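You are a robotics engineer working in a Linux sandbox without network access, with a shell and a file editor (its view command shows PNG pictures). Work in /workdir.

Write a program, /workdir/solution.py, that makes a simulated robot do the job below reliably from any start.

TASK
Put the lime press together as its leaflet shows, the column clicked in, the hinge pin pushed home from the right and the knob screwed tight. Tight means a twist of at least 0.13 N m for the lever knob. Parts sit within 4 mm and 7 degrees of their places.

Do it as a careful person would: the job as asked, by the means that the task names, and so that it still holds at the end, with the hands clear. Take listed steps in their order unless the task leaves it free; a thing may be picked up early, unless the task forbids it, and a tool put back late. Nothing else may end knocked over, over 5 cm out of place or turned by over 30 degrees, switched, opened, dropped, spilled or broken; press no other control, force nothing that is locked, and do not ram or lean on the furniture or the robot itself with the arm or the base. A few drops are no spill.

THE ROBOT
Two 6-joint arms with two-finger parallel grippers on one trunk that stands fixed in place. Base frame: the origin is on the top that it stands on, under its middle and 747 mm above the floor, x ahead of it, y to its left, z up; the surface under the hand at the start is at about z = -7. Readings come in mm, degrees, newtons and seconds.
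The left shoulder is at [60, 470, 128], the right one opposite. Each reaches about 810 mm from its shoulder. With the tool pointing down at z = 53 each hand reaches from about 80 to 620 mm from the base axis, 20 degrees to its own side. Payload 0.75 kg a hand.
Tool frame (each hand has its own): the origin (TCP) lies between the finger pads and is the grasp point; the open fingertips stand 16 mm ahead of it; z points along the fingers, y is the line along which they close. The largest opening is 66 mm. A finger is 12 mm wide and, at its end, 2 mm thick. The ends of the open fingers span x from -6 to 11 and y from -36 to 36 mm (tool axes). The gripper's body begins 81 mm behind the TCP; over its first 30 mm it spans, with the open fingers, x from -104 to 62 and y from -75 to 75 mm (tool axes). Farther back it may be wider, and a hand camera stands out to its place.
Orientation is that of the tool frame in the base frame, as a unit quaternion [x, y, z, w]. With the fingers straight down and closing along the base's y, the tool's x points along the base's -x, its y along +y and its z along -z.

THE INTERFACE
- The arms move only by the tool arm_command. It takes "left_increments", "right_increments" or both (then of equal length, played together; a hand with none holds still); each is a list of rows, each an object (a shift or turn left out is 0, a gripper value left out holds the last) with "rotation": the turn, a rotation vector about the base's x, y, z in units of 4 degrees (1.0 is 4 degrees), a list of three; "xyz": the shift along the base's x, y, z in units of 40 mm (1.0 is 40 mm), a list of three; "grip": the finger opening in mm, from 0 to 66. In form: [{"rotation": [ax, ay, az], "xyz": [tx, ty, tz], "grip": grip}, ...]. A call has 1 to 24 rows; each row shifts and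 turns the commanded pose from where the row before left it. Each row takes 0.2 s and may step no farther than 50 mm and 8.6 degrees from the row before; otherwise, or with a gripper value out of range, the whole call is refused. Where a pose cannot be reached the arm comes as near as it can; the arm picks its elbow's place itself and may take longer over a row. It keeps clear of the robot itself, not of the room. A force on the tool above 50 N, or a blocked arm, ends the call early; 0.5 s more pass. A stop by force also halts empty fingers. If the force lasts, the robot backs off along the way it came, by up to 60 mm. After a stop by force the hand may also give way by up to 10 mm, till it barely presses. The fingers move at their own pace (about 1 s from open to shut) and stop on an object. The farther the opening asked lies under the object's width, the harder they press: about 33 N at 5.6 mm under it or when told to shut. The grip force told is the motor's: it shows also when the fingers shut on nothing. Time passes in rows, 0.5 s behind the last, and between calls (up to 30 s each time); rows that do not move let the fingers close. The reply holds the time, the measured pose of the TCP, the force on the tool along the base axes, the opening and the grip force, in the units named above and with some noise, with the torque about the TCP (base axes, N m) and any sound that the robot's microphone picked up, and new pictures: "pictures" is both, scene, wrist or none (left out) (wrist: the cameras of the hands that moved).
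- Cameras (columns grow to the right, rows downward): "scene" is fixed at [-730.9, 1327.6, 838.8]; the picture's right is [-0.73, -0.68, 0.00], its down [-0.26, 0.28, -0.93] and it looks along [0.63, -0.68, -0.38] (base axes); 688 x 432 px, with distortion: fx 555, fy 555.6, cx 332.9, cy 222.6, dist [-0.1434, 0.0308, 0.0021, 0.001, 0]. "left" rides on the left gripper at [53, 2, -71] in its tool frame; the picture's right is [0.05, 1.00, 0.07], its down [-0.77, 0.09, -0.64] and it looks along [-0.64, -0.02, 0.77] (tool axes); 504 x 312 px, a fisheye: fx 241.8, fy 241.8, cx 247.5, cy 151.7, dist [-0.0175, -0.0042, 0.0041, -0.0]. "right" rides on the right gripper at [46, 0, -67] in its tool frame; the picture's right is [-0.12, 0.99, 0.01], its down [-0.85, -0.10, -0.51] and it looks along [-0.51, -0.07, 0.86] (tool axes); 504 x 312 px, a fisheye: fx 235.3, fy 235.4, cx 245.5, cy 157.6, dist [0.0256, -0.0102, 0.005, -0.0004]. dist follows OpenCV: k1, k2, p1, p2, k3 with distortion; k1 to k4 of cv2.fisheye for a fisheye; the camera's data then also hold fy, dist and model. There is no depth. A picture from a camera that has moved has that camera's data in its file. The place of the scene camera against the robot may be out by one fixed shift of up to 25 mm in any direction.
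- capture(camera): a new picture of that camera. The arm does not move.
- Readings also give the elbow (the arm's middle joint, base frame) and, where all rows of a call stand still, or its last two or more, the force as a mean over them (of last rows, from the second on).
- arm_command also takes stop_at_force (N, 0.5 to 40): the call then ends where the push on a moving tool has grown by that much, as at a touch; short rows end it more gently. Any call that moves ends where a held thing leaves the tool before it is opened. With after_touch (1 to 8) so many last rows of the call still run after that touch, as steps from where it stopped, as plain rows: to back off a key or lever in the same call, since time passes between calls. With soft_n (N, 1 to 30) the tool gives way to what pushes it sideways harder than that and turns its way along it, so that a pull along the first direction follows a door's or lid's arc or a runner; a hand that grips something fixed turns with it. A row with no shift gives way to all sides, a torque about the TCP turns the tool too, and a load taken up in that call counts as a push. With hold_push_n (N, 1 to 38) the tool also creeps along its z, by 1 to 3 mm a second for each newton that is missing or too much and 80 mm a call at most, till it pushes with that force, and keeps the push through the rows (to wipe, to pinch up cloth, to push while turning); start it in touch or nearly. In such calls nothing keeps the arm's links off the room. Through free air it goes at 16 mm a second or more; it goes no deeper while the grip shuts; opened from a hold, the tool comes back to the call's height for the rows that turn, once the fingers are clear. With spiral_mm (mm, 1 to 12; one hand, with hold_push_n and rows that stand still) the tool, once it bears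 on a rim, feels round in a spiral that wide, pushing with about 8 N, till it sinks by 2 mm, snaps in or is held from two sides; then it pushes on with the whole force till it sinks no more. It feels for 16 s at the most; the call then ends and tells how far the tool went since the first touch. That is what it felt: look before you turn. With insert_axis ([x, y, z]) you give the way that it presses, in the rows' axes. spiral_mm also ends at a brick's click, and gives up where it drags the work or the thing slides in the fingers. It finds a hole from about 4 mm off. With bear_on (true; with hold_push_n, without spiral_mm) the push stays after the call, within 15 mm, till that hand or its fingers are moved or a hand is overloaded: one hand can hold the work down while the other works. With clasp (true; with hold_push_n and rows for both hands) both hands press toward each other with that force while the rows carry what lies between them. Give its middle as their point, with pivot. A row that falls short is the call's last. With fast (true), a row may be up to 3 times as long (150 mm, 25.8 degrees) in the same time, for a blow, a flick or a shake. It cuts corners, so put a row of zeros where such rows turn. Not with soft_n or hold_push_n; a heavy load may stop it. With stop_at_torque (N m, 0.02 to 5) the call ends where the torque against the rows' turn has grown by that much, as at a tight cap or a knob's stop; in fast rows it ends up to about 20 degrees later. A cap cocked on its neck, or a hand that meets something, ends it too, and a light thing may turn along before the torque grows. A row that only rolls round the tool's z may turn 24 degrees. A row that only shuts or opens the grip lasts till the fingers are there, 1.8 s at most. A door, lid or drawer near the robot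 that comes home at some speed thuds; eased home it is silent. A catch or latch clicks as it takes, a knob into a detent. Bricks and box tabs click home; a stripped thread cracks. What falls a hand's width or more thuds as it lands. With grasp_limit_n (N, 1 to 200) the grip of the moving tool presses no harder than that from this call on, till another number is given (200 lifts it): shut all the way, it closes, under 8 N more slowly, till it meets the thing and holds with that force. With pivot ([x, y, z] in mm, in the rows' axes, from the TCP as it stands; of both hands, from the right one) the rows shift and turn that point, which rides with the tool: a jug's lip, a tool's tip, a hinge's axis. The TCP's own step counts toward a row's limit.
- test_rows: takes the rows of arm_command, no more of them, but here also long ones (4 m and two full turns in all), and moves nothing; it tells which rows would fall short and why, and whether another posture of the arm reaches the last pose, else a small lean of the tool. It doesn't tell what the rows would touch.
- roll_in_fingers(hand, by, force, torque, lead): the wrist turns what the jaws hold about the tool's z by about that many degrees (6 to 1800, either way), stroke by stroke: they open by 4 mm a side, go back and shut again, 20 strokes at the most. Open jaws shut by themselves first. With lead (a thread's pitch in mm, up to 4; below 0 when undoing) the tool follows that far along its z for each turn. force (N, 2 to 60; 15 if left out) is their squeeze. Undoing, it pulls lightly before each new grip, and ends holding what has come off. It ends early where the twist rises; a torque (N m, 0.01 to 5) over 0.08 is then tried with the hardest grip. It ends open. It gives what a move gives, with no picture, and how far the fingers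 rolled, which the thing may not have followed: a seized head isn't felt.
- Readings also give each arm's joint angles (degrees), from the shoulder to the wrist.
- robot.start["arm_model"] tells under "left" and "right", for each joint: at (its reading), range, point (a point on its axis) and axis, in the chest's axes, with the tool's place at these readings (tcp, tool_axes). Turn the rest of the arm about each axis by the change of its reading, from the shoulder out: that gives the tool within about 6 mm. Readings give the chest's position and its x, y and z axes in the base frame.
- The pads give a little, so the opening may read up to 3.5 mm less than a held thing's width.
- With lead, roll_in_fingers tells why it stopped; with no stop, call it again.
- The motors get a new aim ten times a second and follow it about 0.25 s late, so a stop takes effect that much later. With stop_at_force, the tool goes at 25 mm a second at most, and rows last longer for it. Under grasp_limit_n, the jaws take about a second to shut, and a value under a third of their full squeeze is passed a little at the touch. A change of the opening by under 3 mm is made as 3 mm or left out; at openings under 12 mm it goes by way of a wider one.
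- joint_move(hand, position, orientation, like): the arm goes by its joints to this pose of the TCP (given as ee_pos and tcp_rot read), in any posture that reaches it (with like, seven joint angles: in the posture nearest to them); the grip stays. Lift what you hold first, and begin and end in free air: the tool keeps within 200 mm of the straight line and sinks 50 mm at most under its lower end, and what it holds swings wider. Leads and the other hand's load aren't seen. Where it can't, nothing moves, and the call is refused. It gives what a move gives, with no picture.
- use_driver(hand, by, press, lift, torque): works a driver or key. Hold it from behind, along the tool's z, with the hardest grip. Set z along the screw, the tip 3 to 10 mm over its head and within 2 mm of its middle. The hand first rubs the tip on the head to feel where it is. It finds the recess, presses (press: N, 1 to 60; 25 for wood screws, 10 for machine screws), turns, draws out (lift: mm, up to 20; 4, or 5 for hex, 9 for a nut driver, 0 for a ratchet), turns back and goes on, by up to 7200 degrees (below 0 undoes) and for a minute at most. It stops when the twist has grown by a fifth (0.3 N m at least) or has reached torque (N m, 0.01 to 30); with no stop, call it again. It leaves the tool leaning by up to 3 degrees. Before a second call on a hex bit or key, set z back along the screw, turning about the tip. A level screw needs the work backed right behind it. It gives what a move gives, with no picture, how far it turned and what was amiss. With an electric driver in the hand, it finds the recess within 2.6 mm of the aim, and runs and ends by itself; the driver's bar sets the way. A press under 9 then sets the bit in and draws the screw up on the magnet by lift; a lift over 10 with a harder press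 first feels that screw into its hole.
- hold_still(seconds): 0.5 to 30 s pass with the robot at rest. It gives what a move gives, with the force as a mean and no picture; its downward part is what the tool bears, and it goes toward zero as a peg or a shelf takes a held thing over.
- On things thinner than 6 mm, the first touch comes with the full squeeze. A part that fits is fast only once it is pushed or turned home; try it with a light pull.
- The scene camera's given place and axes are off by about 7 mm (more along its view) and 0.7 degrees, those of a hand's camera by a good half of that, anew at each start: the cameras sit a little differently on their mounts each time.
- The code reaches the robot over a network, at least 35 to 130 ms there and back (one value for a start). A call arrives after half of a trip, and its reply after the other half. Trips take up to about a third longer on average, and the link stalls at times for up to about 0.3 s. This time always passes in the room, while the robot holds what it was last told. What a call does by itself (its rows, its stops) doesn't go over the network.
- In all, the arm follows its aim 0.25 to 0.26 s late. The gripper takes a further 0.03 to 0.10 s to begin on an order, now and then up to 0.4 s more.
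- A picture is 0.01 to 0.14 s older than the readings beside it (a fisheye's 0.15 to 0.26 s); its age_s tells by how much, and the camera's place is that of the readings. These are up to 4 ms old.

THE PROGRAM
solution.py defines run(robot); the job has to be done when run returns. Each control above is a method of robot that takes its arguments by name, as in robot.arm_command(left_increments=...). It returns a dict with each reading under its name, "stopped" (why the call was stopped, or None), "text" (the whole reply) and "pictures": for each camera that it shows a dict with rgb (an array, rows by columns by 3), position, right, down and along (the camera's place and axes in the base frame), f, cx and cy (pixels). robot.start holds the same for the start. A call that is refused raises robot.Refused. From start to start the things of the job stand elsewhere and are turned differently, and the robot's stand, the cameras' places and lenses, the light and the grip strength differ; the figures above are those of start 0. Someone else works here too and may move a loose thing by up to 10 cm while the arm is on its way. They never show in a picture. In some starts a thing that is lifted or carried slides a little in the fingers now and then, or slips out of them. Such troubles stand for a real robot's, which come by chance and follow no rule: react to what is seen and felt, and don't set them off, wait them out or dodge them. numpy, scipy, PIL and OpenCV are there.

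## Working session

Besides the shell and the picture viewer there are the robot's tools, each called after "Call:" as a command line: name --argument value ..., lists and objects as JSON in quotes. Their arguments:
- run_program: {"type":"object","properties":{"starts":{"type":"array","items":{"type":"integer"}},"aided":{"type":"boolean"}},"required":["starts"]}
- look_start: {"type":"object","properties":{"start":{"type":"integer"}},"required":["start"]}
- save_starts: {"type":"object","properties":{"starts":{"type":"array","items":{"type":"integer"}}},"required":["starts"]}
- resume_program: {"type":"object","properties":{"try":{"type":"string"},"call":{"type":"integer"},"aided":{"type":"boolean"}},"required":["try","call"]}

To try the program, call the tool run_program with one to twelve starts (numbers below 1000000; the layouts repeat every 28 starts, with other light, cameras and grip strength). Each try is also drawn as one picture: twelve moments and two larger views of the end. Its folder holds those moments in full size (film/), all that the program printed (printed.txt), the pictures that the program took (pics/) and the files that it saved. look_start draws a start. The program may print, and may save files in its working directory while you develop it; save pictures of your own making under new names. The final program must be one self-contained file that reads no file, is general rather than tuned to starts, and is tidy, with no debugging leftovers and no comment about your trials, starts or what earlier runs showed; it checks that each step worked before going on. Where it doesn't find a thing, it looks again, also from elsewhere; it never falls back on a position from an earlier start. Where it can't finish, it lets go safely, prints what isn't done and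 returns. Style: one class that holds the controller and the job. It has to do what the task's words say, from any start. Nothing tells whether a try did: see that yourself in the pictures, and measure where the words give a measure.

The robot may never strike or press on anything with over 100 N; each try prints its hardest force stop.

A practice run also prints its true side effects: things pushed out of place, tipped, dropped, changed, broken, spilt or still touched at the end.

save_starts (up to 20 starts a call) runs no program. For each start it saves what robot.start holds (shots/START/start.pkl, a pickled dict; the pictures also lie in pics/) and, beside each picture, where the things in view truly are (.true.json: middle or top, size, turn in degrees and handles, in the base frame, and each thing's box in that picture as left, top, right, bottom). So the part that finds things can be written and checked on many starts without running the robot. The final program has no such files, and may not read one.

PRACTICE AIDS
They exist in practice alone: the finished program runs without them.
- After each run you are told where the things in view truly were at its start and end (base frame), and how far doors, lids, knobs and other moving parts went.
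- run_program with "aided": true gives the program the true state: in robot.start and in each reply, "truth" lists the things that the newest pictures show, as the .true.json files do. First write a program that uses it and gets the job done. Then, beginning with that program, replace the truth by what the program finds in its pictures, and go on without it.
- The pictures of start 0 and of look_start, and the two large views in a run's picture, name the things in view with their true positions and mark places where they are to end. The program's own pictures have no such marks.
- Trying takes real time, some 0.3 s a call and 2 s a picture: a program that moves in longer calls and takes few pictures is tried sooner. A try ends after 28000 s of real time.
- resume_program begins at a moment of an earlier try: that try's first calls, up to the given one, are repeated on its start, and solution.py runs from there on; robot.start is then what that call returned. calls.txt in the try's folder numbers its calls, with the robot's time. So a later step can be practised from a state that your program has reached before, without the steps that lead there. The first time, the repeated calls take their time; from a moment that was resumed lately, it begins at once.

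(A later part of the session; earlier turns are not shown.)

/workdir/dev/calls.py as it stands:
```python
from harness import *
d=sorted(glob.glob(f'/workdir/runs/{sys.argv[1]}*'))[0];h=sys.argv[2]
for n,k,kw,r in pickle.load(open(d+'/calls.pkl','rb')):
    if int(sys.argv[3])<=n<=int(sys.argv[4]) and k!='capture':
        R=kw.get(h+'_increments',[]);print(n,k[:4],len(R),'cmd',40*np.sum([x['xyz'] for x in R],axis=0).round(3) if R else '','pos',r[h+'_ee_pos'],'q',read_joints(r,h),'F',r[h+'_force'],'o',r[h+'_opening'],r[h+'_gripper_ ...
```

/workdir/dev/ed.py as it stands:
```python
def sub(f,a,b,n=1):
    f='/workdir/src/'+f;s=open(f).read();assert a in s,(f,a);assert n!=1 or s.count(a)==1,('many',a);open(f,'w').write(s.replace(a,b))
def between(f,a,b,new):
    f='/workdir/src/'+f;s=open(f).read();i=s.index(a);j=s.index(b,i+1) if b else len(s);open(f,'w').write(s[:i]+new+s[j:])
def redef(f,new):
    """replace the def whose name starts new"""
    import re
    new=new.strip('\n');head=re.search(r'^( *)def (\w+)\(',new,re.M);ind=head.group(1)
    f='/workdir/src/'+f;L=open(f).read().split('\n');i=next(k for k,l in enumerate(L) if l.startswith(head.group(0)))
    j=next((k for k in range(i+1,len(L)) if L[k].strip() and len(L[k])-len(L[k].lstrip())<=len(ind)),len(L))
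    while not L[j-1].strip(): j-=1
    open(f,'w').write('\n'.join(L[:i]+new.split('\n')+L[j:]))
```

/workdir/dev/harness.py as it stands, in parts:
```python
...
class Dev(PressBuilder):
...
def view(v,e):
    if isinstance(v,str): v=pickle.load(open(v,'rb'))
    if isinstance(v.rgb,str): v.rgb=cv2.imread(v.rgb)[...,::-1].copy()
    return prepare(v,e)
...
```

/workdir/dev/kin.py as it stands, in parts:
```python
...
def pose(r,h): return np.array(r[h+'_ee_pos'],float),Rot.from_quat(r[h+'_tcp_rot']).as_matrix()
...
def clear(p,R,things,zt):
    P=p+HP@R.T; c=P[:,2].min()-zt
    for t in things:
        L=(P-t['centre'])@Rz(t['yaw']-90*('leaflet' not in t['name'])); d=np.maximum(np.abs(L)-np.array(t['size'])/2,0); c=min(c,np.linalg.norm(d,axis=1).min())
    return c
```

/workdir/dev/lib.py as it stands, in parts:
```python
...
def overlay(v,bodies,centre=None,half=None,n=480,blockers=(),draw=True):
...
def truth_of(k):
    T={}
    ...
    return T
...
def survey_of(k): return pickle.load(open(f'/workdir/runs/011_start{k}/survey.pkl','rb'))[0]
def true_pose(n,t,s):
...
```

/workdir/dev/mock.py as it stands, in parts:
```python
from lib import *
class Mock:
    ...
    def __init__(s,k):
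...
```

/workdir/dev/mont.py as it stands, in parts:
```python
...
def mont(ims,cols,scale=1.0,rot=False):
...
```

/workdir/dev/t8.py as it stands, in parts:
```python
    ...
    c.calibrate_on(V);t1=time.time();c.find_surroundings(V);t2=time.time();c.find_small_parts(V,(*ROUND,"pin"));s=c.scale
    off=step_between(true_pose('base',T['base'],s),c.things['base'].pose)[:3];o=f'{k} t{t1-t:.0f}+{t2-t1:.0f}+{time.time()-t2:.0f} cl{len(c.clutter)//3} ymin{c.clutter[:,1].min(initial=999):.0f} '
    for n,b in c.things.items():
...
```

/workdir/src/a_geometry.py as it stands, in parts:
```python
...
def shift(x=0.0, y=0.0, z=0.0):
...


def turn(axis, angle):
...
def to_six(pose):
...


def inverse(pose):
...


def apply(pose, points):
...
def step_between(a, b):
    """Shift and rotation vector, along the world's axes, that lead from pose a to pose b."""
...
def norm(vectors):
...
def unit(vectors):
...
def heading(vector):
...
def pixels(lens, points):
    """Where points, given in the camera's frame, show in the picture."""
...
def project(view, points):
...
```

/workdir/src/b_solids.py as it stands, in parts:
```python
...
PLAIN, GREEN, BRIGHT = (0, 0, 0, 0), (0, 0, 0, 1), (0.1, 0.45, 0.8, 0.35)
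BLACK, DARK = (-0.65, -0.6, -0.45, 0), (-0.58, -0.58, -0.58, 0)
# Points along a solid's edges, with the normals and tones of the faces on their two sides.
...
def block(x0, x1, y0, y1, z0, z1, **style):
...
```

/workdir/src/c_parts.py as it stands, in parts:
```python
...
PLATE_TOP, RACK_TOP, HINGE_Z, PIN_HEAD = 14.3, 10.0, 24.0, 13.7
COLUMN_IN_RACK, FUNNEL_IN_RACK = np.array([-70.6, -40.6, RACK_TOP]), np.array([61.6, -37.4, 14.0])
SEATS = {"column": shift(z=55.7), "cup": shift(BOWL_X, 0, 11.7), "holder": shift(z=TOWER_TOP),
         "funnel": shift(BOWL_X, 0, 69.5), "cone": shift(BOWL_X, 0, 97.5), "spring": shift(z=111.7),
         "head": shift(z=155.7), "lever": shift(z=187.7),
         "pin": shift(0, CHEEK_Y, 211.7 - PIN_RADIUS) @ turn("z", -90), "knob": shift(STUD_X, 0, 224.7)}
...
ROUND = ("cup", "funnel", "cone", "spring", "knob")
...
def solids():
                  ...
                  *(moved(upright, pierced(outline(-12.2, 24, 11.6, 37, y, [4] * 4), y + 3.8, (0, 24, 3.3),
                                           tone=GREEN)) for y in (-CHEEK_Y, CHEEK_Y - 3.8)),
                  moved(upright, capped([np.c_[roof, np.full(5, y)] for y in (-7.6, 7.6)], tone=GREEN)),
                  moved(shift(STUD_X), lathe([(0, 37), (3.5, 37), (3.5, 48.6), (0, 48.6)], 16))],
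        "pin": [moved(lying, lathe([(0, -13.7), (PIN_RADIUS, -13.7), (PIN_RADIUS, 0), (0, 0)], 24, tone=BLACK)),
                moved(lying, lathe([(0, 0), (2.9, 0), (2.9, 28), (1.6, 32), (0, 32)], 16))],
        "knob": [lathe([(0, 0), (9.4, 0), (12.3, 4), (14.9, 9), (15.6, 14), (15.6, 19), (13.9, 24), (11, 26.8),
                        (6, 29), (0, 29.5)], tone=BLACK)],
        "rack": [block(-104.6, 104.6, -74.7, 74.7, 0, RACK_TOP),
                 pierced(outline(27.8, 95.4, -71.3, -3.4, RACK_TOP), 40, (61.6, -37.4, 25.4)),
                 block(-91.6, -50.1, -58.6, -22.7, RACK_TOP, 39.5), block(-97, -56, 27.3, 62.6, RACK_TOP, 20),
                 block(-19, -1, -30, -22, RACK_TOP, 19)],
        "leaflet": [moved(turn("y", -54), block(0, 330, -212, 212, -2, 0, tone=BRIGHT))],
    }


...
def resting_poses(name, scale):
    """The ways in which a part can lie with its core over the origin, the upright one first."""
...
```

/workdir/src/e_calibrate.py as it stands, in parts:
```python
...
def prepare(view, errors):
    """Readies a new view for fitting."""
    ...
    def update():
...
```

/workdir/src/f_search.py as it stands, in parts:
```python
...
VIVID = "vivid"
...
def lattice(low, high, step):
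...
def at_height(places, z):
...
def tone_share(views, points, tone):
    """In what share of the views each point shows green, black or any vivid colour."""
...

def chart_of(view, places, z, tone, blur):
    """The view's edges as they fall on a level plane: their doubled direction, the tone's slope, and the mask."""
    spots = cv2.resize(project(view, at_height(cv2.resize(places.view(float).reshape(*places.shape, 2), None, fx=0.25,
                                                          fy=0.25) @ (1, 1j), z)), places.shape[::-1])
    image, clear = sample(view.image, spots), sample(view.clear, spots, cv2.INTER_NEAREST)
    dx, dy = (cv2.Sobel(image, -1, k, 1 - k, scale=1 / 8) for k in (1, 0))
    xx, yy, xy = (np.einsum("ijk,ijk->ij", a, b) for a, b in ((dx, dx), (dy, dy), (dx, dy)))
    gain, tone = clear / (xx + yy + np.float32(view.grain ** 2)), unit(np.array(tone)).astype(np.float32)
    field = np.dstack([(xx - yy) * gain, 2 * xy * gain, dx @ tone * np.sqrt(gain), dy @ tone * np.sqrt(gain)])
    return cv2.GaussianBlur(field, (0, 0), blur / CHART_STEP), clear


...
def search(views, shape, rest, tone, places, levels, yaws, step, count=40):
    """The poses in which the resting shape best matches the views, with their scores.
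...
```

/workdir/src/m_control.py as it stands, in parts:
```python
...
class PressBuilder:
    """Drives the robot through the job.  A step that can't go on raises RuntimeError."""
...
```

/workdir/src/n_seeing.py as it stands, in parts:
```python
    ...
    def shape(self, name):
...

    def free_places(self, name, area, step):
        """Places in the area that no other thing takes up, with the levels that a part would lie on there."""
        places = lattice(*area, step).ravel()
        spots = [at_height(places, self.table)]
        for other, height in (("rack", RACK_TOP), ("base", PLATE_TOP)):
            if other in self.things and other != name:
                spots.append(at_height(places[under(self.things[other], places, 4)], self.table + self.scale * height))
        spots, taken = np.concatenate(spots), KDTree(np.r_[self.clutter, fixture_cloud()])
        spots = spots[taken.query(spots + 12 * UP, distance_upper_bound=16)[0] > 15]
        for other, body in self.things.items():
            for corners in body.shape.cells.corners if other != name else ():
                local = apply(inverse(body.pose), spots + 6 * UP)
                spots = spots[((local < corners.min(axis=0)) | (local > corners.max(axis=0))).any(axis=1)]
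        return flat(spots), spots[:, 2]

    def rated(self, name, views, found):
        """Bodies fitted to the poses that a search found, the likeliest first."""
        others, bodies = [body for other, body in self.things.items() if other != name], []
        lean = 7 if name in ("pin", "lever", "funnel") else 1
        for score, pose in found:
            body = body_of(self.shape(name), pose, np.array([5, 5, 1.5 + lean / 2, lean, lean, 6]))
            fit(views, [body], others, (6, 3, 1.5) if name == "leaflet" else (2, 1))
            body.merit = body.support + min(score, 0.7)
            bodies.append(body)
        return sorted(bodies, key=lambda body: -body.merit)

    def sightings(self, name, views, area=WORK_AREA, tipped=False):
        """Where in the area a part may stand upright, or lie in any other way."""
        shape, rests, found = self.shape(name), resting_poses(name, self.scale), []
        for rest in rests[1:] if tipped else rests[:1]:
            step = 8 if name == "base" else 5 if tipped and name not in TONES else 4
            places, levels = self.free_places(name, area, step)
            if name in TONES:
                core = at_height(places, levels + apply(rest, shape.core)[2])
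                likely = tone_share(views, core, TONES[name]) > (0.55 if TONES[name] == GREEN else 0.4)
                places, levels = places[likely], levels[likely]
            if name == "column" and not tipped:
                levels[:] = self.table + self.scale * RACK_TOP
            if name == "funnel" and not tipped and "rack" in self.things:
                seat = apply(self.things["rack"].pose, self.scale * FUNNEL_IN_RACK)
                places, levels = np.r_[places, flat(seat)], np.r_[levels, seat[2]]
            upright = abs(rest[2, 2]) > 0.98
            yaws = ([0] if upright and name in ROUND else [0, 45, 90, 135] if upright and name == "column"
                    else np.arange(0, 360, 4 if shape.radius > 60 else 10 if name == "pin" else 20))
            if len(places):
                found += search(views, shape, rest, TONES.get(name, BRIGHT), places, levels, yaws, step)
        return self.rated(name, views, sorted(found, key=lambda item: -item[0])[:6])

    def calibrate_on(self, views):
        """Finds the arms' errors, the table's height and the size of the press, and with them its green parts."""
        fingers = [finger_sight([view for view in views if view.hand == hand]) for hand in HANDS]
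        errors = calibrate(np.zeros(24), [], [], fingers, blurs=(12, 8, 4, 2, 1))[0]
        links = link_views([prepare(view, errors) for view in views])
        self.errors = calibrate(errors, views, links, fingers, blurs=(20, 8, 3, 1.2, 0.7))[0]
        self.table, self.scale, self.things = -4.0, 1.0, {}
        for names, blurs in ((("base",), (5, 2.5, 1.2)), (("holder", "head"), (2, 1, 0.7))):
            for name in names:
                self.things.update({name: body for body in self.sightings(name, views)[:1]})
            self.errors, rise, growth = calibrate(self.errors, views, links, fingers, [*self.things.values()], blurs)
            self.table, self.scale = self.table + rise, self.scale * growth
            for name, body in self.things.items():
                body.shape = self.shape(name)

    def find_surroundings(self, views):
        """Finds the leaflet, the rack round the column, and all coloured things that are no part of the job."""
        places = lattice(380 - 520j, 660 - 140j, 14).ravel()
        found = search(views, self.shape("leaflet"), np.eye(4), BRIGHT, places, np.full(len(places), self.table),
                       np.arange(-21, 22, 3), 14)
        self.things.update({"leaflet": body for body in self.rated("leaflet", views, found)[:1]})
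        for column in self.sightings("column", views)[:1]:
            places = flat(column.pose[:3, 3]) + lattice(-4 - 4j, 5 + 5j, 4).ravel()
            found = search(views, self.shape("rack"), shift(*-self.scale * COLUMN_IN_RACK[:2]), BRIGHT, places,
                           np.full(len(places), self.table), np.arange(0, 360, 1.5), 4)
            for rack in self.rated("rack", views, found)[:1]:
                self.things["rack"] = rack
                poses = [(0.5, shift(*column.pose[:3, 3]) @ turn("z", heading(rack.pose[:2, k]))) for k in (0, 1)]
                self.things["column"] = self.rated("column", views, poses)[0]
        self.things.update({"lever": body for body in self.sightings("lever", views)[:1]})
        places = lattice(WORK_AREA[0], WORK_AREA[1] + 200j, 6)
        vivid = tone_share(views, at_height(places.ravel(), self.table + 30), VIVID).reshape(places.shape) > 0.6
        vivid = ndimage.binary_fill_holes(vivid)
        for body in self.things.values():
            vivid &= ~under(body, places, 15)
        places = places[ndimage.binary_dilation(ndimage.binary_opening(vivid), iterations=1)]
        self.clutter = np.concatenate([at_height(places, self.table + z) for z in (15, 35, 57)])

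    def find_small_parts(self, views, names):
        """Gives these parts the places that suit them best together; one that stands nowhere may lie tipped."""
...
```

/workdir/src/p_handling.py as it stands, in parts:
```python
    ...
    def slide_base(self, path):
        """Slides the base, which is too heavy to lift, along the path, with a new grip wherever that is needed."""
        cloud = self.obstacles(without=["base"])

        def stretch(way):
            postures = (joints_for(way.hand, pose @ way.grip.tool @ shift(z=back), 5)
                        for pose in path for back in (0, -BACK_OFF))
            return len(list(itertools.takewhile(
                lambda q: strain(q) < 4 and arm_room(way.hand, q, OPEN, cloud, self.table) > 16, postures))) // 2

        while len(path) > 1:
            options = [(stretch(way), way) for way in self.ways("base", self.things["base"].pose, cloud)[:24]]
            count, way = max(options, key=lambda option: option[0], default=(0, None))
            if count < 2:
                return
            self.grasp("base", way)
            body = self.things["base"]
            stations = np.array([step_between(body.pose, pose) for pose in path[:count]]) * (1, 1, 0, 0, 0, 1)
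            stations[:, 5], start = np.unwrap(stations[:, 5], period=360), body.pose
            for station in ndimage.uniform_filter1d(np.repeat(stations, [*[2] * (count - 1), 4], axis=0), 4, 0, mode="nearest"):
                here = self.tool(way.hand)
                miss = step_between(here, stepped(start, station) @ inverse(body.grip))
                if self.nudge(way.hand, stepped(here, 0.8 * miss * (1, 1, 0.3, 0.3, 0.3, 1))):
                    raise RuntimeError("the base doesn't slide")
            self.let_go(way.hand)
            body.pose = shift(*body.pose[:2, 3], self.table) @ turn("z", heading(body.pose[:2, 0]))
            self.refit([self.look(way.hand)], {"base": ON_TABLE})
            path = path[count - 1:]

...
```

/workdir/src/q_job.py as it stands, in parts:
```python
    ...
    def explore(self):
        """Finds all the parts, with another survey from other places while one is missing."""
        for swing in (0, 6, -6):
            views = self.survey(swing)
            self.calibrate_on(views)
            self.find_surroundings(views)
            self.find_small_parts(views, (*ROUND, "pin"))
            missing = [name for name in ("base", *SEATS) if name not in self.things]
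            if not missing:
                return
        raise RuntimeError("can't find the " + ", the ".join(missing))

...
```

View /tmp/a.png

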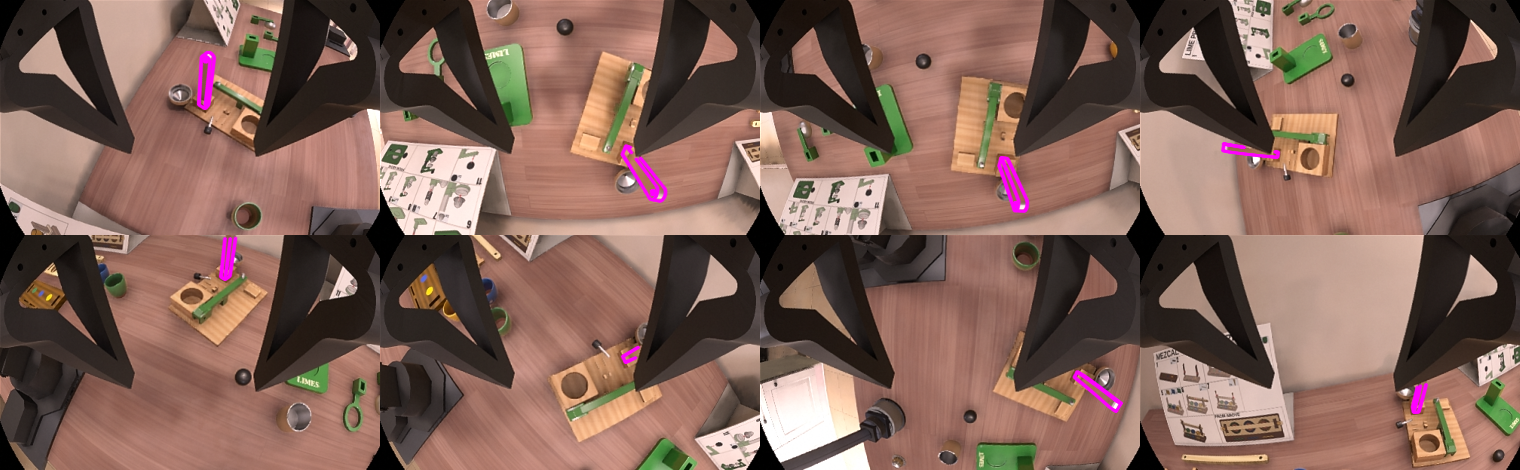

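```bash
cd /workdir/dev && cat >> harness.py <<'E'
def survey_views(run):
    d=f'/workdir/runs/{run}';c=Dev(None,d+'/state_survey.pkl');N=sorted(int(os.path.basename(f)[:-4]) for f in glob.glob(d+'/v/[0-9]*.pkl'))
    return c,[view(f'{d}/v/{n}.pkl',c.errors) for n in N if n<=c.n][-17:]
E
cat > /tmp/p.py <<'E'
import sys; sys.path.insert(0,'/workdir/dev')
from harness import *
c,V=survey_views('037_start9');T=c.truth
print(c.scale,T['base']['size'][1]/160,c.table,T['base']['foot_top_z'])
for n,b in c.things.items():
    if n in T: print(n,step_between(true_pose(n,T[n],c.scale),b.pose)[:3],end='; ')
P=true_pose('pin',T['pin'],c.scale);w=c.things.pop('pin')
b=c.rated('pin',V,[(0,shift(z=-3)@P)])[0];print(to_six(b.pose),b.support,b.seen, tone_share(V,apply(b.pose,b.shape.core)[None],BLACK))
for x in c.sightings('pin',V): print(to_six(x.pose),x.support,x.merit,x.seen)
ims=[overlay(v,[b],b.pose[:3,3],60,250,list(c.things.values())) for v in V[:6]]+[overlay(v,[w],w.pose[:3,3],60,250) for v in V[5:11]]
B=c.things['base'];ims+=[overlay(v,[B],apply(B.pose,B.shape.middle),100,250) for v in V[8:14]]
cv2.imwrite('/tmp/a.png',mont(ims,6))
E
python3 /tmp/p.py
```

```text
1.0360455451087733 1.04375 -7.052475163912846 [0.0, 89.0]
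base [ 8.06  0.9  -1.29]; holder [ 7.65  1.47 -2.9 ]; head [ 7.93  1.95 -2.5 ]; rack [ 7.22 -0.3  -1.48]; column [ 7.28 -0.57 -0.94]; lever [7.69 0.13 0.01]; cup [7.87 0.81 0.74]; funnel [ 6.65  0.95 -0.26]; cone [7.4  1.44 0.16]; spring [ 7.29  2.68 -0.9 ]; knob [ 7.78  0.17 -1.06]; pin [-244.42 -104.13  -11.63]; [375.82 171.96   9.77   2.23   4.8   63.3 ] 0.5856003875403881 127.79381538175086 [0.71]
[125.2   68.37  -1.82   0.22  -0.04  85.22] 0.49823181995024446 0.8744773861284474 53.67305911415231
[125.41  55.14  -2.4    3.83   3.94 -90.05] 0.3962493187997126 0.7557890480670637 81.26770364421972
[143.77 133.31  -4.39   6.72  12.1  -90.11] 0.32834713242822544 0.7278047539429516 103.5866490859393
[107.69 -10.8  -14.24   2.77  -2.59  65.21] 0.3130388355008115 0.7137350940583294 79.28842587018013
```

View /tmp/a.png

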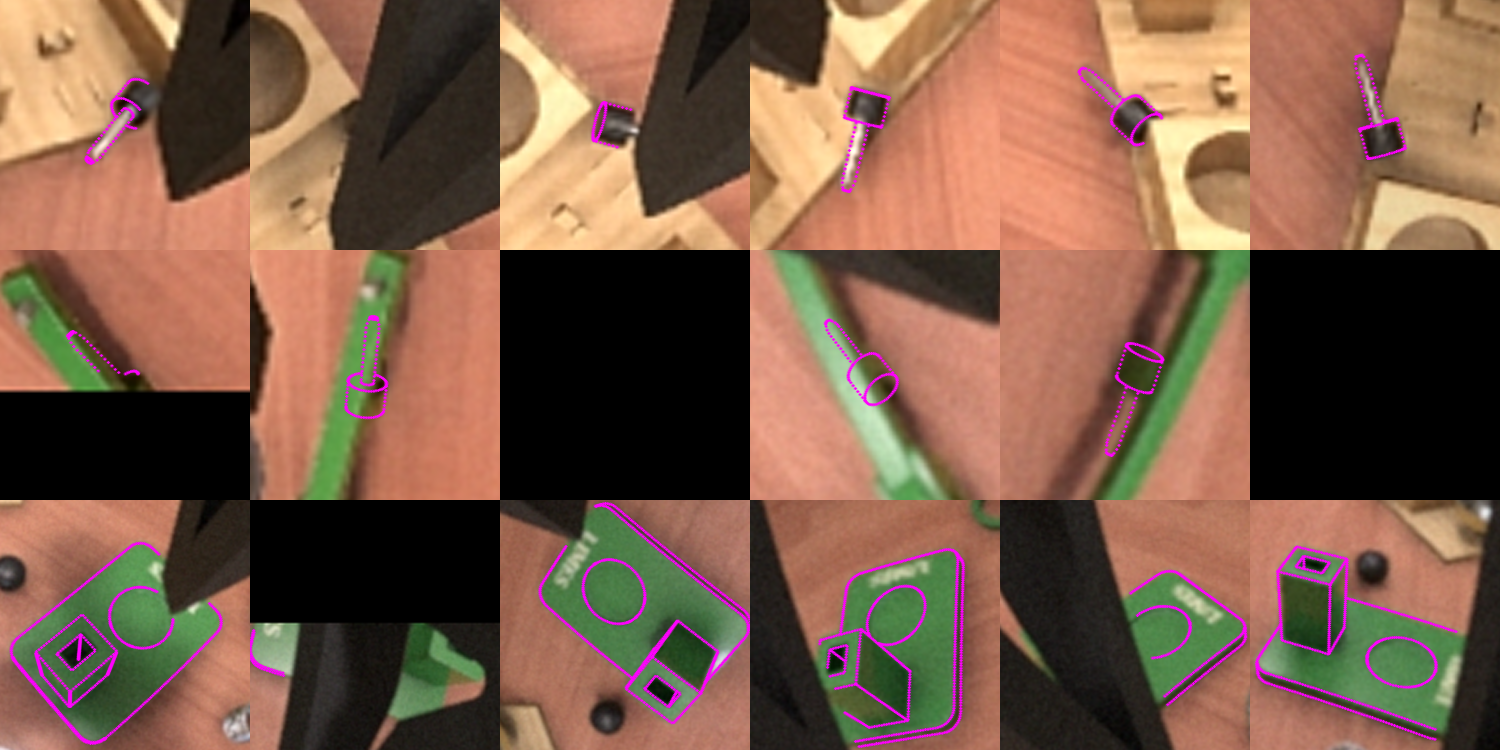

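```bash
cd /workdir/dev && python3 - <<'E'
from ed import *
sub('n_seeing.py','''            for name in names:
                self.things.update({name: body for body in self.sightings(name, views)[:1]})
''','''            for name in names:
                for body in self.sightings(name, views)[:1]:
                    if name == "base" or (body.support > SURE and abs(body.pose[2, 3] - self.table) < 5):
                        self.things[name], body.pose = body, self.on_table(body.pose)
''')
sub('n_seeing.py','''    def free_places(''','''    def on_table(self, pose):
        return shift(*pose[:2, 3], self.table) @ turn("z", heading(pose[:2, 0]))

    def free_places(''')
sub('p_handling.py','''shift(*body.pose[:2, 3], self.table) @ turn("z", heading(body.pose[:2, 0]))''','self.on_table(body.pose)')
between('n_seeing.py','''        """Finds the leaflet, the rack round''','''        places = lattice(WORK_AREA[0], WORK_AREA[1] + 200j, 6)''','''        """Finds the leaflet, the rack with the column, and all coloured things that are no part of the job."""
        places = lattice(*WORK_AREA, 14).ravel()
        for name, tone, yaws in (("leaflet", BRIGHT, np.arange(-30, 31, 3)), ("rack", WOOD, np.arange(0, 360, 6))):
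            found = search(views, self.shape(name), np.eye(4), tone, places, np.full(len(places), self.table), yaws, 14)
            self.keep(name, self.rated(name, views, found))
        if "rack" in self.things:
            seat = self.things["rack"].pose @ shift(*self.scale * COLUMN_IN_RACK)
            self.keep("column", self.rated("column", views, [(0.5, seat), (0.5, seat @ turn("z", 90))]))
        self.keep("lever", self.sightings("lever", views))
''')
sub('n_seeing.py','''    def calibrate_on(''','''    def keep(self, name, bodies):
        if bodies and bodies[0].support > CLEAR:
            self.things[name] = bodies[0]

    def calibrate_on(''')
sub('n_seeing.py','''(6, 3, 1.5) if name == "leaflet" else (2, 1))''','''(2, 1) if name in SEATS else (6, 3, 1.5))''')
sub('b_solids.py','''BLACK, DARK = (-0.65, -0.6, -0.45, 0), (-0.58, -0.58, -0.58, 0)''','''BLACK, DARK, WOOD = (-0.65, -0.6, -0.45, 0), (-0.58, -0.58, -0.58, 0), (0.3, 0.7, -0.3, 0.55)''')
sub('c_parts.py','''block(-104.6, 104.6, -74.7, 74.7, 0, RACK_TOP)''','''block(-104.6, 104.6, -74.7, 74.7, 0, RACK_TOP, tone=(PLAIN, PLAIN, WOOD))''')
sub('q_job.py','''self.find_small_parts(views, (*ROUND, "pin"))''','''self.find_small_parts(views, [name for name in SEATS if name not in self.things])''')
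sub('n_seeing.py','''        for name in names:
            self.things.pop(name, None)
''','')
E
sed -i "s/o=f'{k} t/o=f'{k} z{c.table-T[\"base\"][\"foot_top_z\"][0]:.0f} s{100*(s-T[\"base\"][\"size\"][1]\/160):.1f} lea{c.things[\"leaflet\"].support*100:.0f} rac{c.things[\"rack\"].support*100:.0f} t/" t8.py
(python3 t8.py 0 1 3 6 9 10 > /tmp/o1.txt &  python3 t8.py 13 15 18 19 22 26 > /tmp/o2.txt; wait); cat /tmp/o1.txt /tmp/o2.txt
```

```text
0 z-1 s0.1 lea64 rac67 t13+12+6 cl654 ymin396 bas 55 e0|hol 67 e1|hea 61 e1|col 65 e3|lev 63 e2|cup 63 e2|fun 48 e2|con 63 e2|spr 54 e2|kno 83 e3|pin 62 e4 y2|
1 z-0 s0.2 lea69 rac66 t12+12+6 cl888 ymin354 bas 60 e0|hol 71 e1|hea 65 e1|rac 66 e1|col 67 e1|lev 61 e1|cup 63 e2|fun 55 e1|con 70 e2|spr 59 e2|kno 83 e2|pin 68 e1|
3 z1 s-0.2 lea71 rac66 t13+13+11 cl731 ymin330 bas 71 e0|hol 68 e1|hea 64 e3|col 65 e3|lev 63 e3|cup 53 e3|con 72 e3|spr 49 e2|kno 84 e1|pin 69 e4 tilt7/0|fun 36 e64 tilt166/48|
6 z3 s-0.2 lea81 rac66 t11+12+6 cl978 ymin372 bas 73 e0|hol 70 e2|hea 66 e3|rac 66 e2|col 64 e3|lev 60 e2|cup 62 e2|fun 52 e3|con 66 e4|spr 50 e4|kno 84 e1|pin 60 e4 tilt8/15|
9 z-1 s-0.6 lea79 rac66 t12+13+6 cl891 ymin-252 bas 59 e0|hol 70 e1|hea 64 e1|col 69 e2|lev 56 e1|cup 58 e3|fun 51 e2|con 73 e2|spr 43 e3|kno 82 e1|pin 63 e2|
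10 z-3 s0.1 lea70 rac67 t12+12+5 cl759 ymin270 bas 38 e0|hol 69 e1|hea 61 e1|rac 67 e2|col 63 e2|lev 56 e2|cup 64 e3|fun 57 e4 tilt3/0|con 52 e1|spr 60 e2|kno 82 e1|pin 67 e1 tilt6/0|
13 z-2 s-0.1 lea73 rac66 t13+13+6 cl564 ymin366 bas 59 e0|hol 67 e1|hea 63 e1|col 63 e2|lev 59 e2|cup 54 e4|fun 47 e2|con 76 e3|spr 50 e3|kno 84 e1|pin 68 e4 tilt8/11|
15 z-0 s0.3 lea68 rac65 t12+12+5 cl361 ymin390 bas 44 e0|hol 70 e1|hea 68 e2|rac 65 e2|col 69 e1|lev 62 e2|cup 62 e2|fun 56 e1|con 66 e1|spr 63 e2|kno 84 e2|pin 72 e2|
18 z-1 s0.2 lea75 rac67 t14+12+6 cl826 ymin312 bas 55 e0|hol 70 e2|hea 64 e2|rac 67 e3|col 68 e2|lev 61 e4|cup 64 e4|fun 58 e1|con 76 e3|spr 53 e3|kno 84 e3|pin 68 e3 y2 tilt9/0|
19 z1 s-0.1 lea74 rac65 t14+12+5 cl623 ymin-582 bas 47 e0|hol 70 e3|hea 62 e4|col 68 e3|lev 57 e4|cup 62 e5|fun 53 e4|con 67 e6|spr 54 e4|kno 84 e3|pin 66 e4 tilt5/0|
22 z2 s-0.0 lea63 rac67 t13+11+5 cl858 ymin408 bas 70 e0|hol 71 e2|hea 65 e5|rac 67 e4|col 69 e4|lev 60 e2 tilt8/8|cup 61 e3|fun 51 e4|con 77 e6|spr 55 e4|kno 84 e2|pin 63 e5|
26 z0 s0.1 lea70 rac65 t13+12+5 cl369 ymin282 bas 65 e0|hol 68 e1|hea 65 e1|col 71 e2|lev 61 e1|cup 66 e2|fun 50 e1|con 74 e2|spr 53 e3|kno 84 e1|pin 68 e1 tilt9/0|
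```

```bash
cd /workdir/dev && cat > /tmp/p.py <<'E'
import sys; sys.path.insert(0,'/workdir/dev')
from harness import *
from mock import Mock
ims=[]
for k in (10,15):
    c=PressBuilder(Mock(k));V=[prepare(v,c.errors) for v in survey_of(k)];T=truth_of(k)
    c.calibrate_on(V);B=c.things['base'];print(T['base']['size'],c.scale,B.support);fit(V,[B],(),(2,1));print(B.support,B.change)
    ims+=[overlay(v,[B],apply(B.pose,B.shape.middle),100,375) for v in (V[8],V[11],V[12],V[14])]
cv2.imwrite('/tmp/a.png',mont(ims,4))
E
python3 /tmp/p.py
```

```text
[102.0, 148.0, 80.0] 0.9264982950489663 0.38439280254190034
0.714577209252277 [ 0.06 -0.06  0.3  -0.02  0.2   0.04]
[103.0, 150.0, 81.0] 0.940555827469549 0.4402247816676766
0.706354464736625 [-0.23 -0.04  0.36  0.15 -0.19  0.02]
```

```bash
cd /workdir/dev && cat > /tmp/p.py <<'E'
import sys; sys.path.insert(0,'/workdir/dev')
from harness import *
from mock import Mock
ims=[]
for k in (3,9,19):
    c=PressBuilder(Mock(k));V=[prepare(v,c.errors) for v in survey_of(k)];T=truth_of(k)
    c.calibrate_on(V);c.find_surroundings(V)
    if k==3:
        c.find_small_parts(V,['cup','cone','spring','knob','pin']);print(T['funnel']);print([to_six(r) for r in resting_poses('funnel',c.scale)])
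        S=c.sightings('funnel',V,tipped=True)
        for b in S: print(apply(b.pose,b.shape.middle),to_six(b.pose)[3:],b.support,b.merit)
        pts=[np.array(T['funnel']['centre'])]
    else:
        P=c.clutter[c.clutter[:,1]<200];print(k,len(P)//3,P.min(0),P.max(0));pts=[P.mean(0)];S=[]
    for p in pts:
        W=sorted(V,key=lambda v:norm(project(v,p)-v.lens.centre))[:4];ims+=[overlay(v,S[:1],p,80,300) for v in W]
cv2.imwrite('/tmp/a.png',mont(ims,4))
E
python3 /tmp/p.py
```

```text
{'name': 'press funnel', 'centre': [135.0, 213.0, 11.0], 'size': [59.0, 59.0, 38.0], 'yaw': -63.0, 'tilt': 48, 'foot_top_z': [-29.0, 50.0]}
[array([-0., -0.,  0.,  0.,  0.,  0.]), array([ -0.  ,   0.  ,  37.95,   0.  , 180.  ,   0.  ]), array([ 10.45,   8.58,   3.35,  28.82, -35.12,   0.  ])]
[ 400.85 -481.88   14.67] [ 52.7   18.78 129.27] 0.2818261557816311 0.6195235851772536
[ 399.55 -508.43   14.35] [ 53.78  18.96 126.14] 0.27272219143658794 0.582997970402459
[129.87 220.69  16.56] [ -1.9  171.65 -18.49] 0.36381439071140026 0.5716266063354649
[ 401.4  -461.63   14.93] [ 50.22  18.21 130.74] 0.27007223636132077 0.5473222175678313
[316.59 -48.34  21.9 ] [   2.64 -159.37  -17.12] 0.3166970910310168 0.513065209311732
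[ 415.28 -328.48   10.89] [ 56.57   7.83 132.89] 0.24176672419240933 0.49991207953817807
9 31 [ 390.   -252.     13.72] [ 432.   -222.     55.72]
19 18 [ 588.   -582.     12.69] [ 618.   -558.     54.69]
```

View /tmp/a.png

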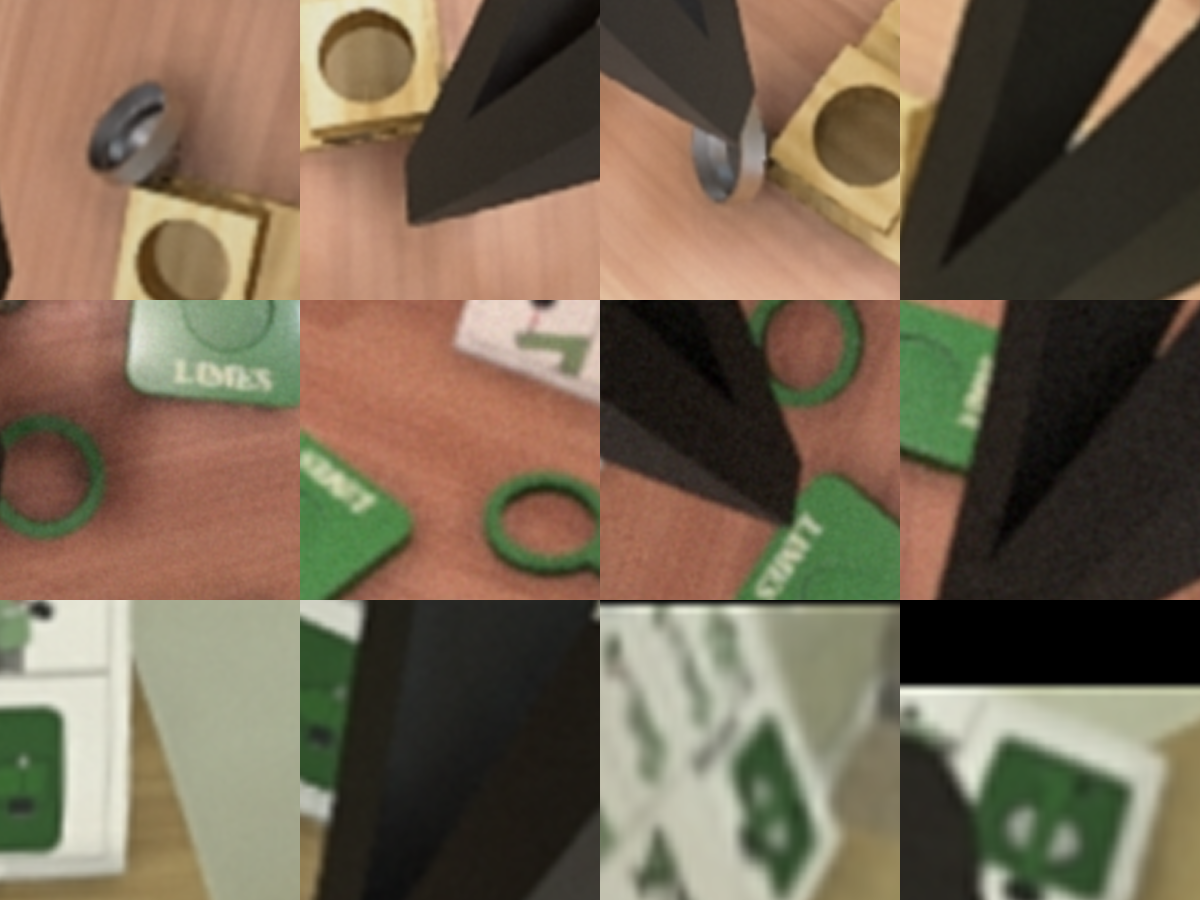

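```bash
cd /workdir/dev && python3 - <<'E'
from ed import *
sub('f_search.py','''def chart_of(''','''def blanked(views, bodies):
    """The views without what these bodies cover in them."""
    copies = [Record(**{**vars(view), "clear": view.clear.copy()}) for view in views]
    for view, body in itertools.product(copies, bodies):
        points = apply(inverse(view.pose) @ body.pose, body.shape.cloud)
        spots = pixels(view.lens, points[unit(points)[:, 2] > 0.3]).round().astype(np.int32)
        if len(spots):
            cv2.fillConvexPoly(view.clear, cv2.convexHull(spots), 0)
            cv2.polylines(view.clear, [cv2.convexHull(spots)], True, 0, 7)
    return copies


def chart_of(''')
sub('n_seeing.py','''        vivid = tone_share(views, at_height(places.ravel(), self.table + 30), VIVID).reshape(places.shape) > 0.6
        vivid = ndimage.binary_fill_holes(vivid)
''','''        vivid = tone_share(blanked(views, self.things.values()), at_height(places.ravel(), self.table + 30), VIVID)
        vivid = ndimage.binary_fill_holes(vivid.reshape(places.shape) > 0.6)
''')
sub('n_seeing.py','''        for rest in rests[1:] if tipped else rests[:1]:
''','''        bare = blanked(views, [body for other, body in self.things.items() if other == "leaflet"])
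        for rest in rests[1:] if tipped else rests[:1]:
''')
sub('n_seeing.py','found += search(views, shape','found += search(bare, shape')
sub('n_seeing.py','-item[0])[:6])','-item[0])[:10])')
E
(python3 t8.py 0 3 9 19 > /tmp/o1.txt &  python3 t8.py 6 10 22 26 > /tmp/o2.txt; wait); cat /tmp/o1.txt /tmp/o2.txt
```

```text
0 z-1 s0.1 lea64 rac67 t13+13+6 cl654 ymin396 bas 55 e0|hol 67 e1|hea 61 e1|col 65 e3|lev 63 e2|cup 63 e2|fun 48 e2|con 63 e2|spr 54 e2|kno 83 e3|pin 62 e4 y2|
3 z1 s-0.2 lea71 rac66 t12+12+11 cl724 ymin330 bas 71 e0|hol 68 e1|hea 64 e3|col 65 e3|lev 63 e3|cup 53 e3|con 72 e3|spr 49 e2|kno 84 e1|pin 69 e4 tilt7/0|fun 47 e30 tilt48/48|
9 z-1 s-0.6 lea79 rac66 t12+13+6 cl864 ymin390 bas 59 e0|hol 70 e1|hea 64 e1|col 69 e2|lev 56 e1|cup 58 e3|fun 51 e2|con 73 e2|spr 43 e3|kno 82 e1|pin 63 e2|
19 z1 s-0.1 lea74 rac65 t15+12+5 cl601 ymin360 bas 47 e0|hol 70 e3|hea 62 e4|col 68 e3|lev 57 e4|cup 62 e5|fun 53 e4|con 67 e6|spr 54 e4|kno 84 e3|pin 66 e4 tilt5/0|
6 z3 s-0.2 lea81 rac66 t11+13+6 cl974 ymin372 bas 73 e0|hol 70 e2|hea 66 e3|rac 66 e2|col 64 e3|lev 60 e2|cup 62 e2|fun 52 e3|con 66 e4|spr 50 e4|kno 84 e1|pin 60 e4 tilt8/15|
10 z-3 s0.1 lea70 rac67 t13+12+5 cl760 ymin264 bas 38 e0|hol 69 e1|hea 61 e1|rac 67 e2|col 63 e2|lev 56 e2|cup 64 e3|fun 57 e4 tilt3/0|con 52 e1|spr 60 e2|kno 82 e1|pin 67 e1 tilt6/0|
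22 z2 s-0.0 lea63 rac67 t13+11+5 cl857 ymin408 bas 70 e0|hol 71 e2|hea 65 e5|rac 67 e4|col 69 e4|lev 60 e2 tilt8/8|cup 61 e3|fun 51 e4|con 77 e6|spr 55 e4|kno 84 e2|pin 63 e5|
26 z0 s0.1 lea70 rac65 t13+13+6 cl349 ymin282 bas 65 e0|hol 68 e1|hea 65 e1|col 71 e2|lev 61 e1|cup 66 e2|fun 50 e1|con 74 e2|spr 53 e3|kno 84 e1|pin 68 e1 tilt9/0|
```

```bash
cd /workdir/dev && for k in 1 6 9 11; do ./lg 037_start$k | grep -E 'site|base' | head -8 | cut -c1-100; done; python3 calls.py 037_start9 right 62 84 | cut -c1-170
```

```text
site [260.16 50.04] -75.63 [] 8 21.21
54 # grasp base right c0.0 [0 2 64 -127 127 0]
57 m base s0.64/283 [-.5 0 1.5 .6 -.5 0]
87 m base s0.67/249 [.4 -1.1 -.7 .1 0 0]
118 m column s0.77/101 [.1 0 .2 -.2 0 .1] base s0.73/99 [.1 -.2 0 .1 .1 0]
site [126.74 13.72] -44.92 ['cup'] 19 27.42
86 # grasp base right c0.8 [-4 0 65 179 0 16]
89 m base s0.66/235 [-.2 -1.2 1.6 .1 -.3 .3]
142 m base s0.65/227 [-4 1.6 -2.2 0 -.1 0]
172 m column s0.70/107 [-.2 0 .1 -.5 -.1 -.1] base s0.71/46 [-.1 .2 .1 -.1 0 0]
247 m cup s0.62/162 [-.1 .3 -.1 -.3 .4 .1] base s0.67/144 [0 0 0 0 -.1 -.2]
site [226.49 -94.46] -45.28 [] 6 20.33
54 # grasp base right c0.0 [0 2 68 -127 127 0]
58 m base s0.61/237 [.2 -.4 1.3 .6 .9 .2]
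85 m base s0.62/241 [-.6 -3.7 7.4 .1 .2 7.7]
117 m column s0.74/369 [-.3 .1 -.5 .4 -.1 -.2] base s0.68/262 [-.1 .1 .3 .1 -.1 -.1]
site [306.32 .78] -89.92 [] 9 22.54
54 # grasp base right c1.0 [0 -1 66 122 122 -11]
58 m base s0.64/222 [.5 0 .6 -.1 -.3 -.3]
90 m base s0.62/232 [1.1 -2 .2 -.1 0 .1]
127 m column s0.71/419 [-.1 0 -.1 -.3 0 .2] base s0.69/214 [.1 .1 .2 -.1 .1 0]
62 arm_ 2 cmd [ -1.12  -0.36 -11.32] pos [259.1, -159.3, 74.8] q [ 57.98  10.11 107.41  -1.28  64.9  -14.08] F [0.2, 0.5, 2.0] o 51.1 0.0 
63 arm_ 1 cmd [-0.64  1.24 -3.6 ] pos [258.9, -157.9, 71.2] q [ 57.98  10.5  107.62  -1.    64.1  -14.31] F [0.2, 1.2, 2.1] o 51.1 0.0 
64 arm_ 1 cmd [ 0.2  -0.32 -1.12] pos [259.2, -157.8, 68.7] q [ 57.96  10.67 107.91  -1.03  63.48 -14.59] F [0.4, 0.9, 2.6] o 51.1 0.2 
65 arm_ 3 cmd [0. 0. 0.] pos [259.0, -158.0, 67.6] q [ 57.97  10.83 107.93  -1.03  63.5  -14.58] F [0.1, 1.8, 3.6] o 43.7 32.5 
66 arm_ 1 cmd [1.52 1.24 1.36] pos [259.0, -158.0, 67.5] q [ 57.97  10.84 107.93  -1.03  63.49 -14.58] F [-0.7, 0.1, 2.4] o 43.7 32.6 
67 arm_ 1 cmd [1.08 1.72 0.88] pos [259.0, -157.9, 67.6] q [ 58.06  11.08 107.59  -1.2   63.99 -14.3 ] F [-3.3, -6.6, -0.3] o 43.7 32.4 
68 arm_ 2 cmd [1.68 3.44 0.04] pos [259.1, -157.7, 67.7] q [ 58.1   11.37 107.17  -1.27  64.57 -13.87] F [-4.2, -10.8, 3.7] o 43.7 31.5 
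69 arm_ 3 cmd [0.2  6.84 0.  ] pos [260.1, -155.1, 67.4] q [ 58.31  12.22 106.02  -1.53  65.49  -7.22] F [-5.8, -16.0, 5.7] o 45.0 32.1 
70 arm_ 3 cmd [-0.28  7.68  0.12] pos [261.7, -149.3, 66.8] q [ 58.49  12.91 105.11  -1.38  65.19  -0.07] F [-6.6, -15.6, 4.9] o 46.5 32.4 
71 arm_ 2 cmd [-4.56  7.88  0.24] pos [263.2, -144.1, 66.0] q [ 58.67  13.65 104.18  -1.29  65.07   5.72] F [-1.2, -16.0, 2.4] o 47.4 31.8 
72 arm_ 2 cmd [-8.56  8.72  0.44] pos [262.6, -139.4, 65.6] q [ 59.1   14.3  103.29  -1.3   65.28  13.51] F [0.8, -15.6, -0.3] o 48.4 31.7 
73 arm_ 2 cmd [-12.    10.64   0.56] pos [260.4, -135.3, 65.3] q [ 59.83  14.74 102.7   -1.6   65.49  18.48] F [4.2, -18.1, 3.3] o 48.4 32.3 
74 arm_ 3 cmd [-14.28  13.16   0.64] pos [256.2, -127.1, 64.5] q [ 61.1   15.6  101.59  -1.91  65.68  23.12] F [4.6, -24.2, 3.8] o 47.4 31.9 
75 arm_ 2 cmd [-15.8   10.84   0.84] pos [251.0, -119.5, 64.1] q [ 62.36  16.17 100.81  -2.08  65.62  22.4 ] F [8.7, -21.1, 4.0] o 46.5 31.6 
76 arm_ 2 cmd [-16.4    9.04   0.96] pos [234.7, -104.3, 63.2] q [65.36 16.92 99.82 -1.99 65.29 21.91] F [13.4, -10.8, -7.9] o 45.9 32.1 
77 arm_ 1 cmd [-4.6  -0.6   7.72] pos [206.0, -90.5, 63.5] q [69.13 17.   99.61 -0.41 65.2  22.84] F [10.1, -1.2, -7.0] o 45.6 32.3 
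78 arm_ 2 cmd [18.96 -7.8   1.16] pos [205.9, -90.1, 63.4] q [69.18 17.07 99.52 -0.43 65.22 22.92] F [4.2, 9.1, -10.9] o 45.6 32.1 
79 arm_ 2 cmd [16.76 -8.    0.96] pos [207.8, -89.7, 65.2] q [68.67 16.86 99.46  0.2  65.1  22.92] F [1.1, 14.2, -12.6] o 45.6 31.8 
80 arm_ 2 cmd [-14.2    4.88 -12.56] pos [206.9, -90.9, 65.3] q [68.68 16.8  99.53  0.31 65.4  22.34] F [-0.3, 1.6, -1.4] o 45.6 32.2 
81 arm_ 3 cmd [0. 0. 0.] pos [206.5, -90.7, 65.4] q [68.69 16.79 99.52  0.42 65.41 22.6 ] F [-0.8, -0.2, -0.3] o 53.6 0.1 
82 arm_ 4 cmd [ 2.36 -1.68 50.52] pos [207.6, -93.1, 108.5] q [68.42 13.79 95.11  0.4  73.52 22.82] F [0.4, 0.9, -3.0] o 53.6 0.1 
83 arm_ 3 cmd [0. 0. 0.] pos [208.7, -92.8, 110.5] q [68.3  13.5  95.1   0.39 73.38 23.  ] F [2.3, 4.9, -0.5] o 65.4 0.1 
84 hold 0 cmd  pos [208.7, -92.8, 110.5] q [68.3  13.5  95.1   0.39 73.38 23.  ] F [1.5, 5.4, -1.0] o 65.4 0.1 
```

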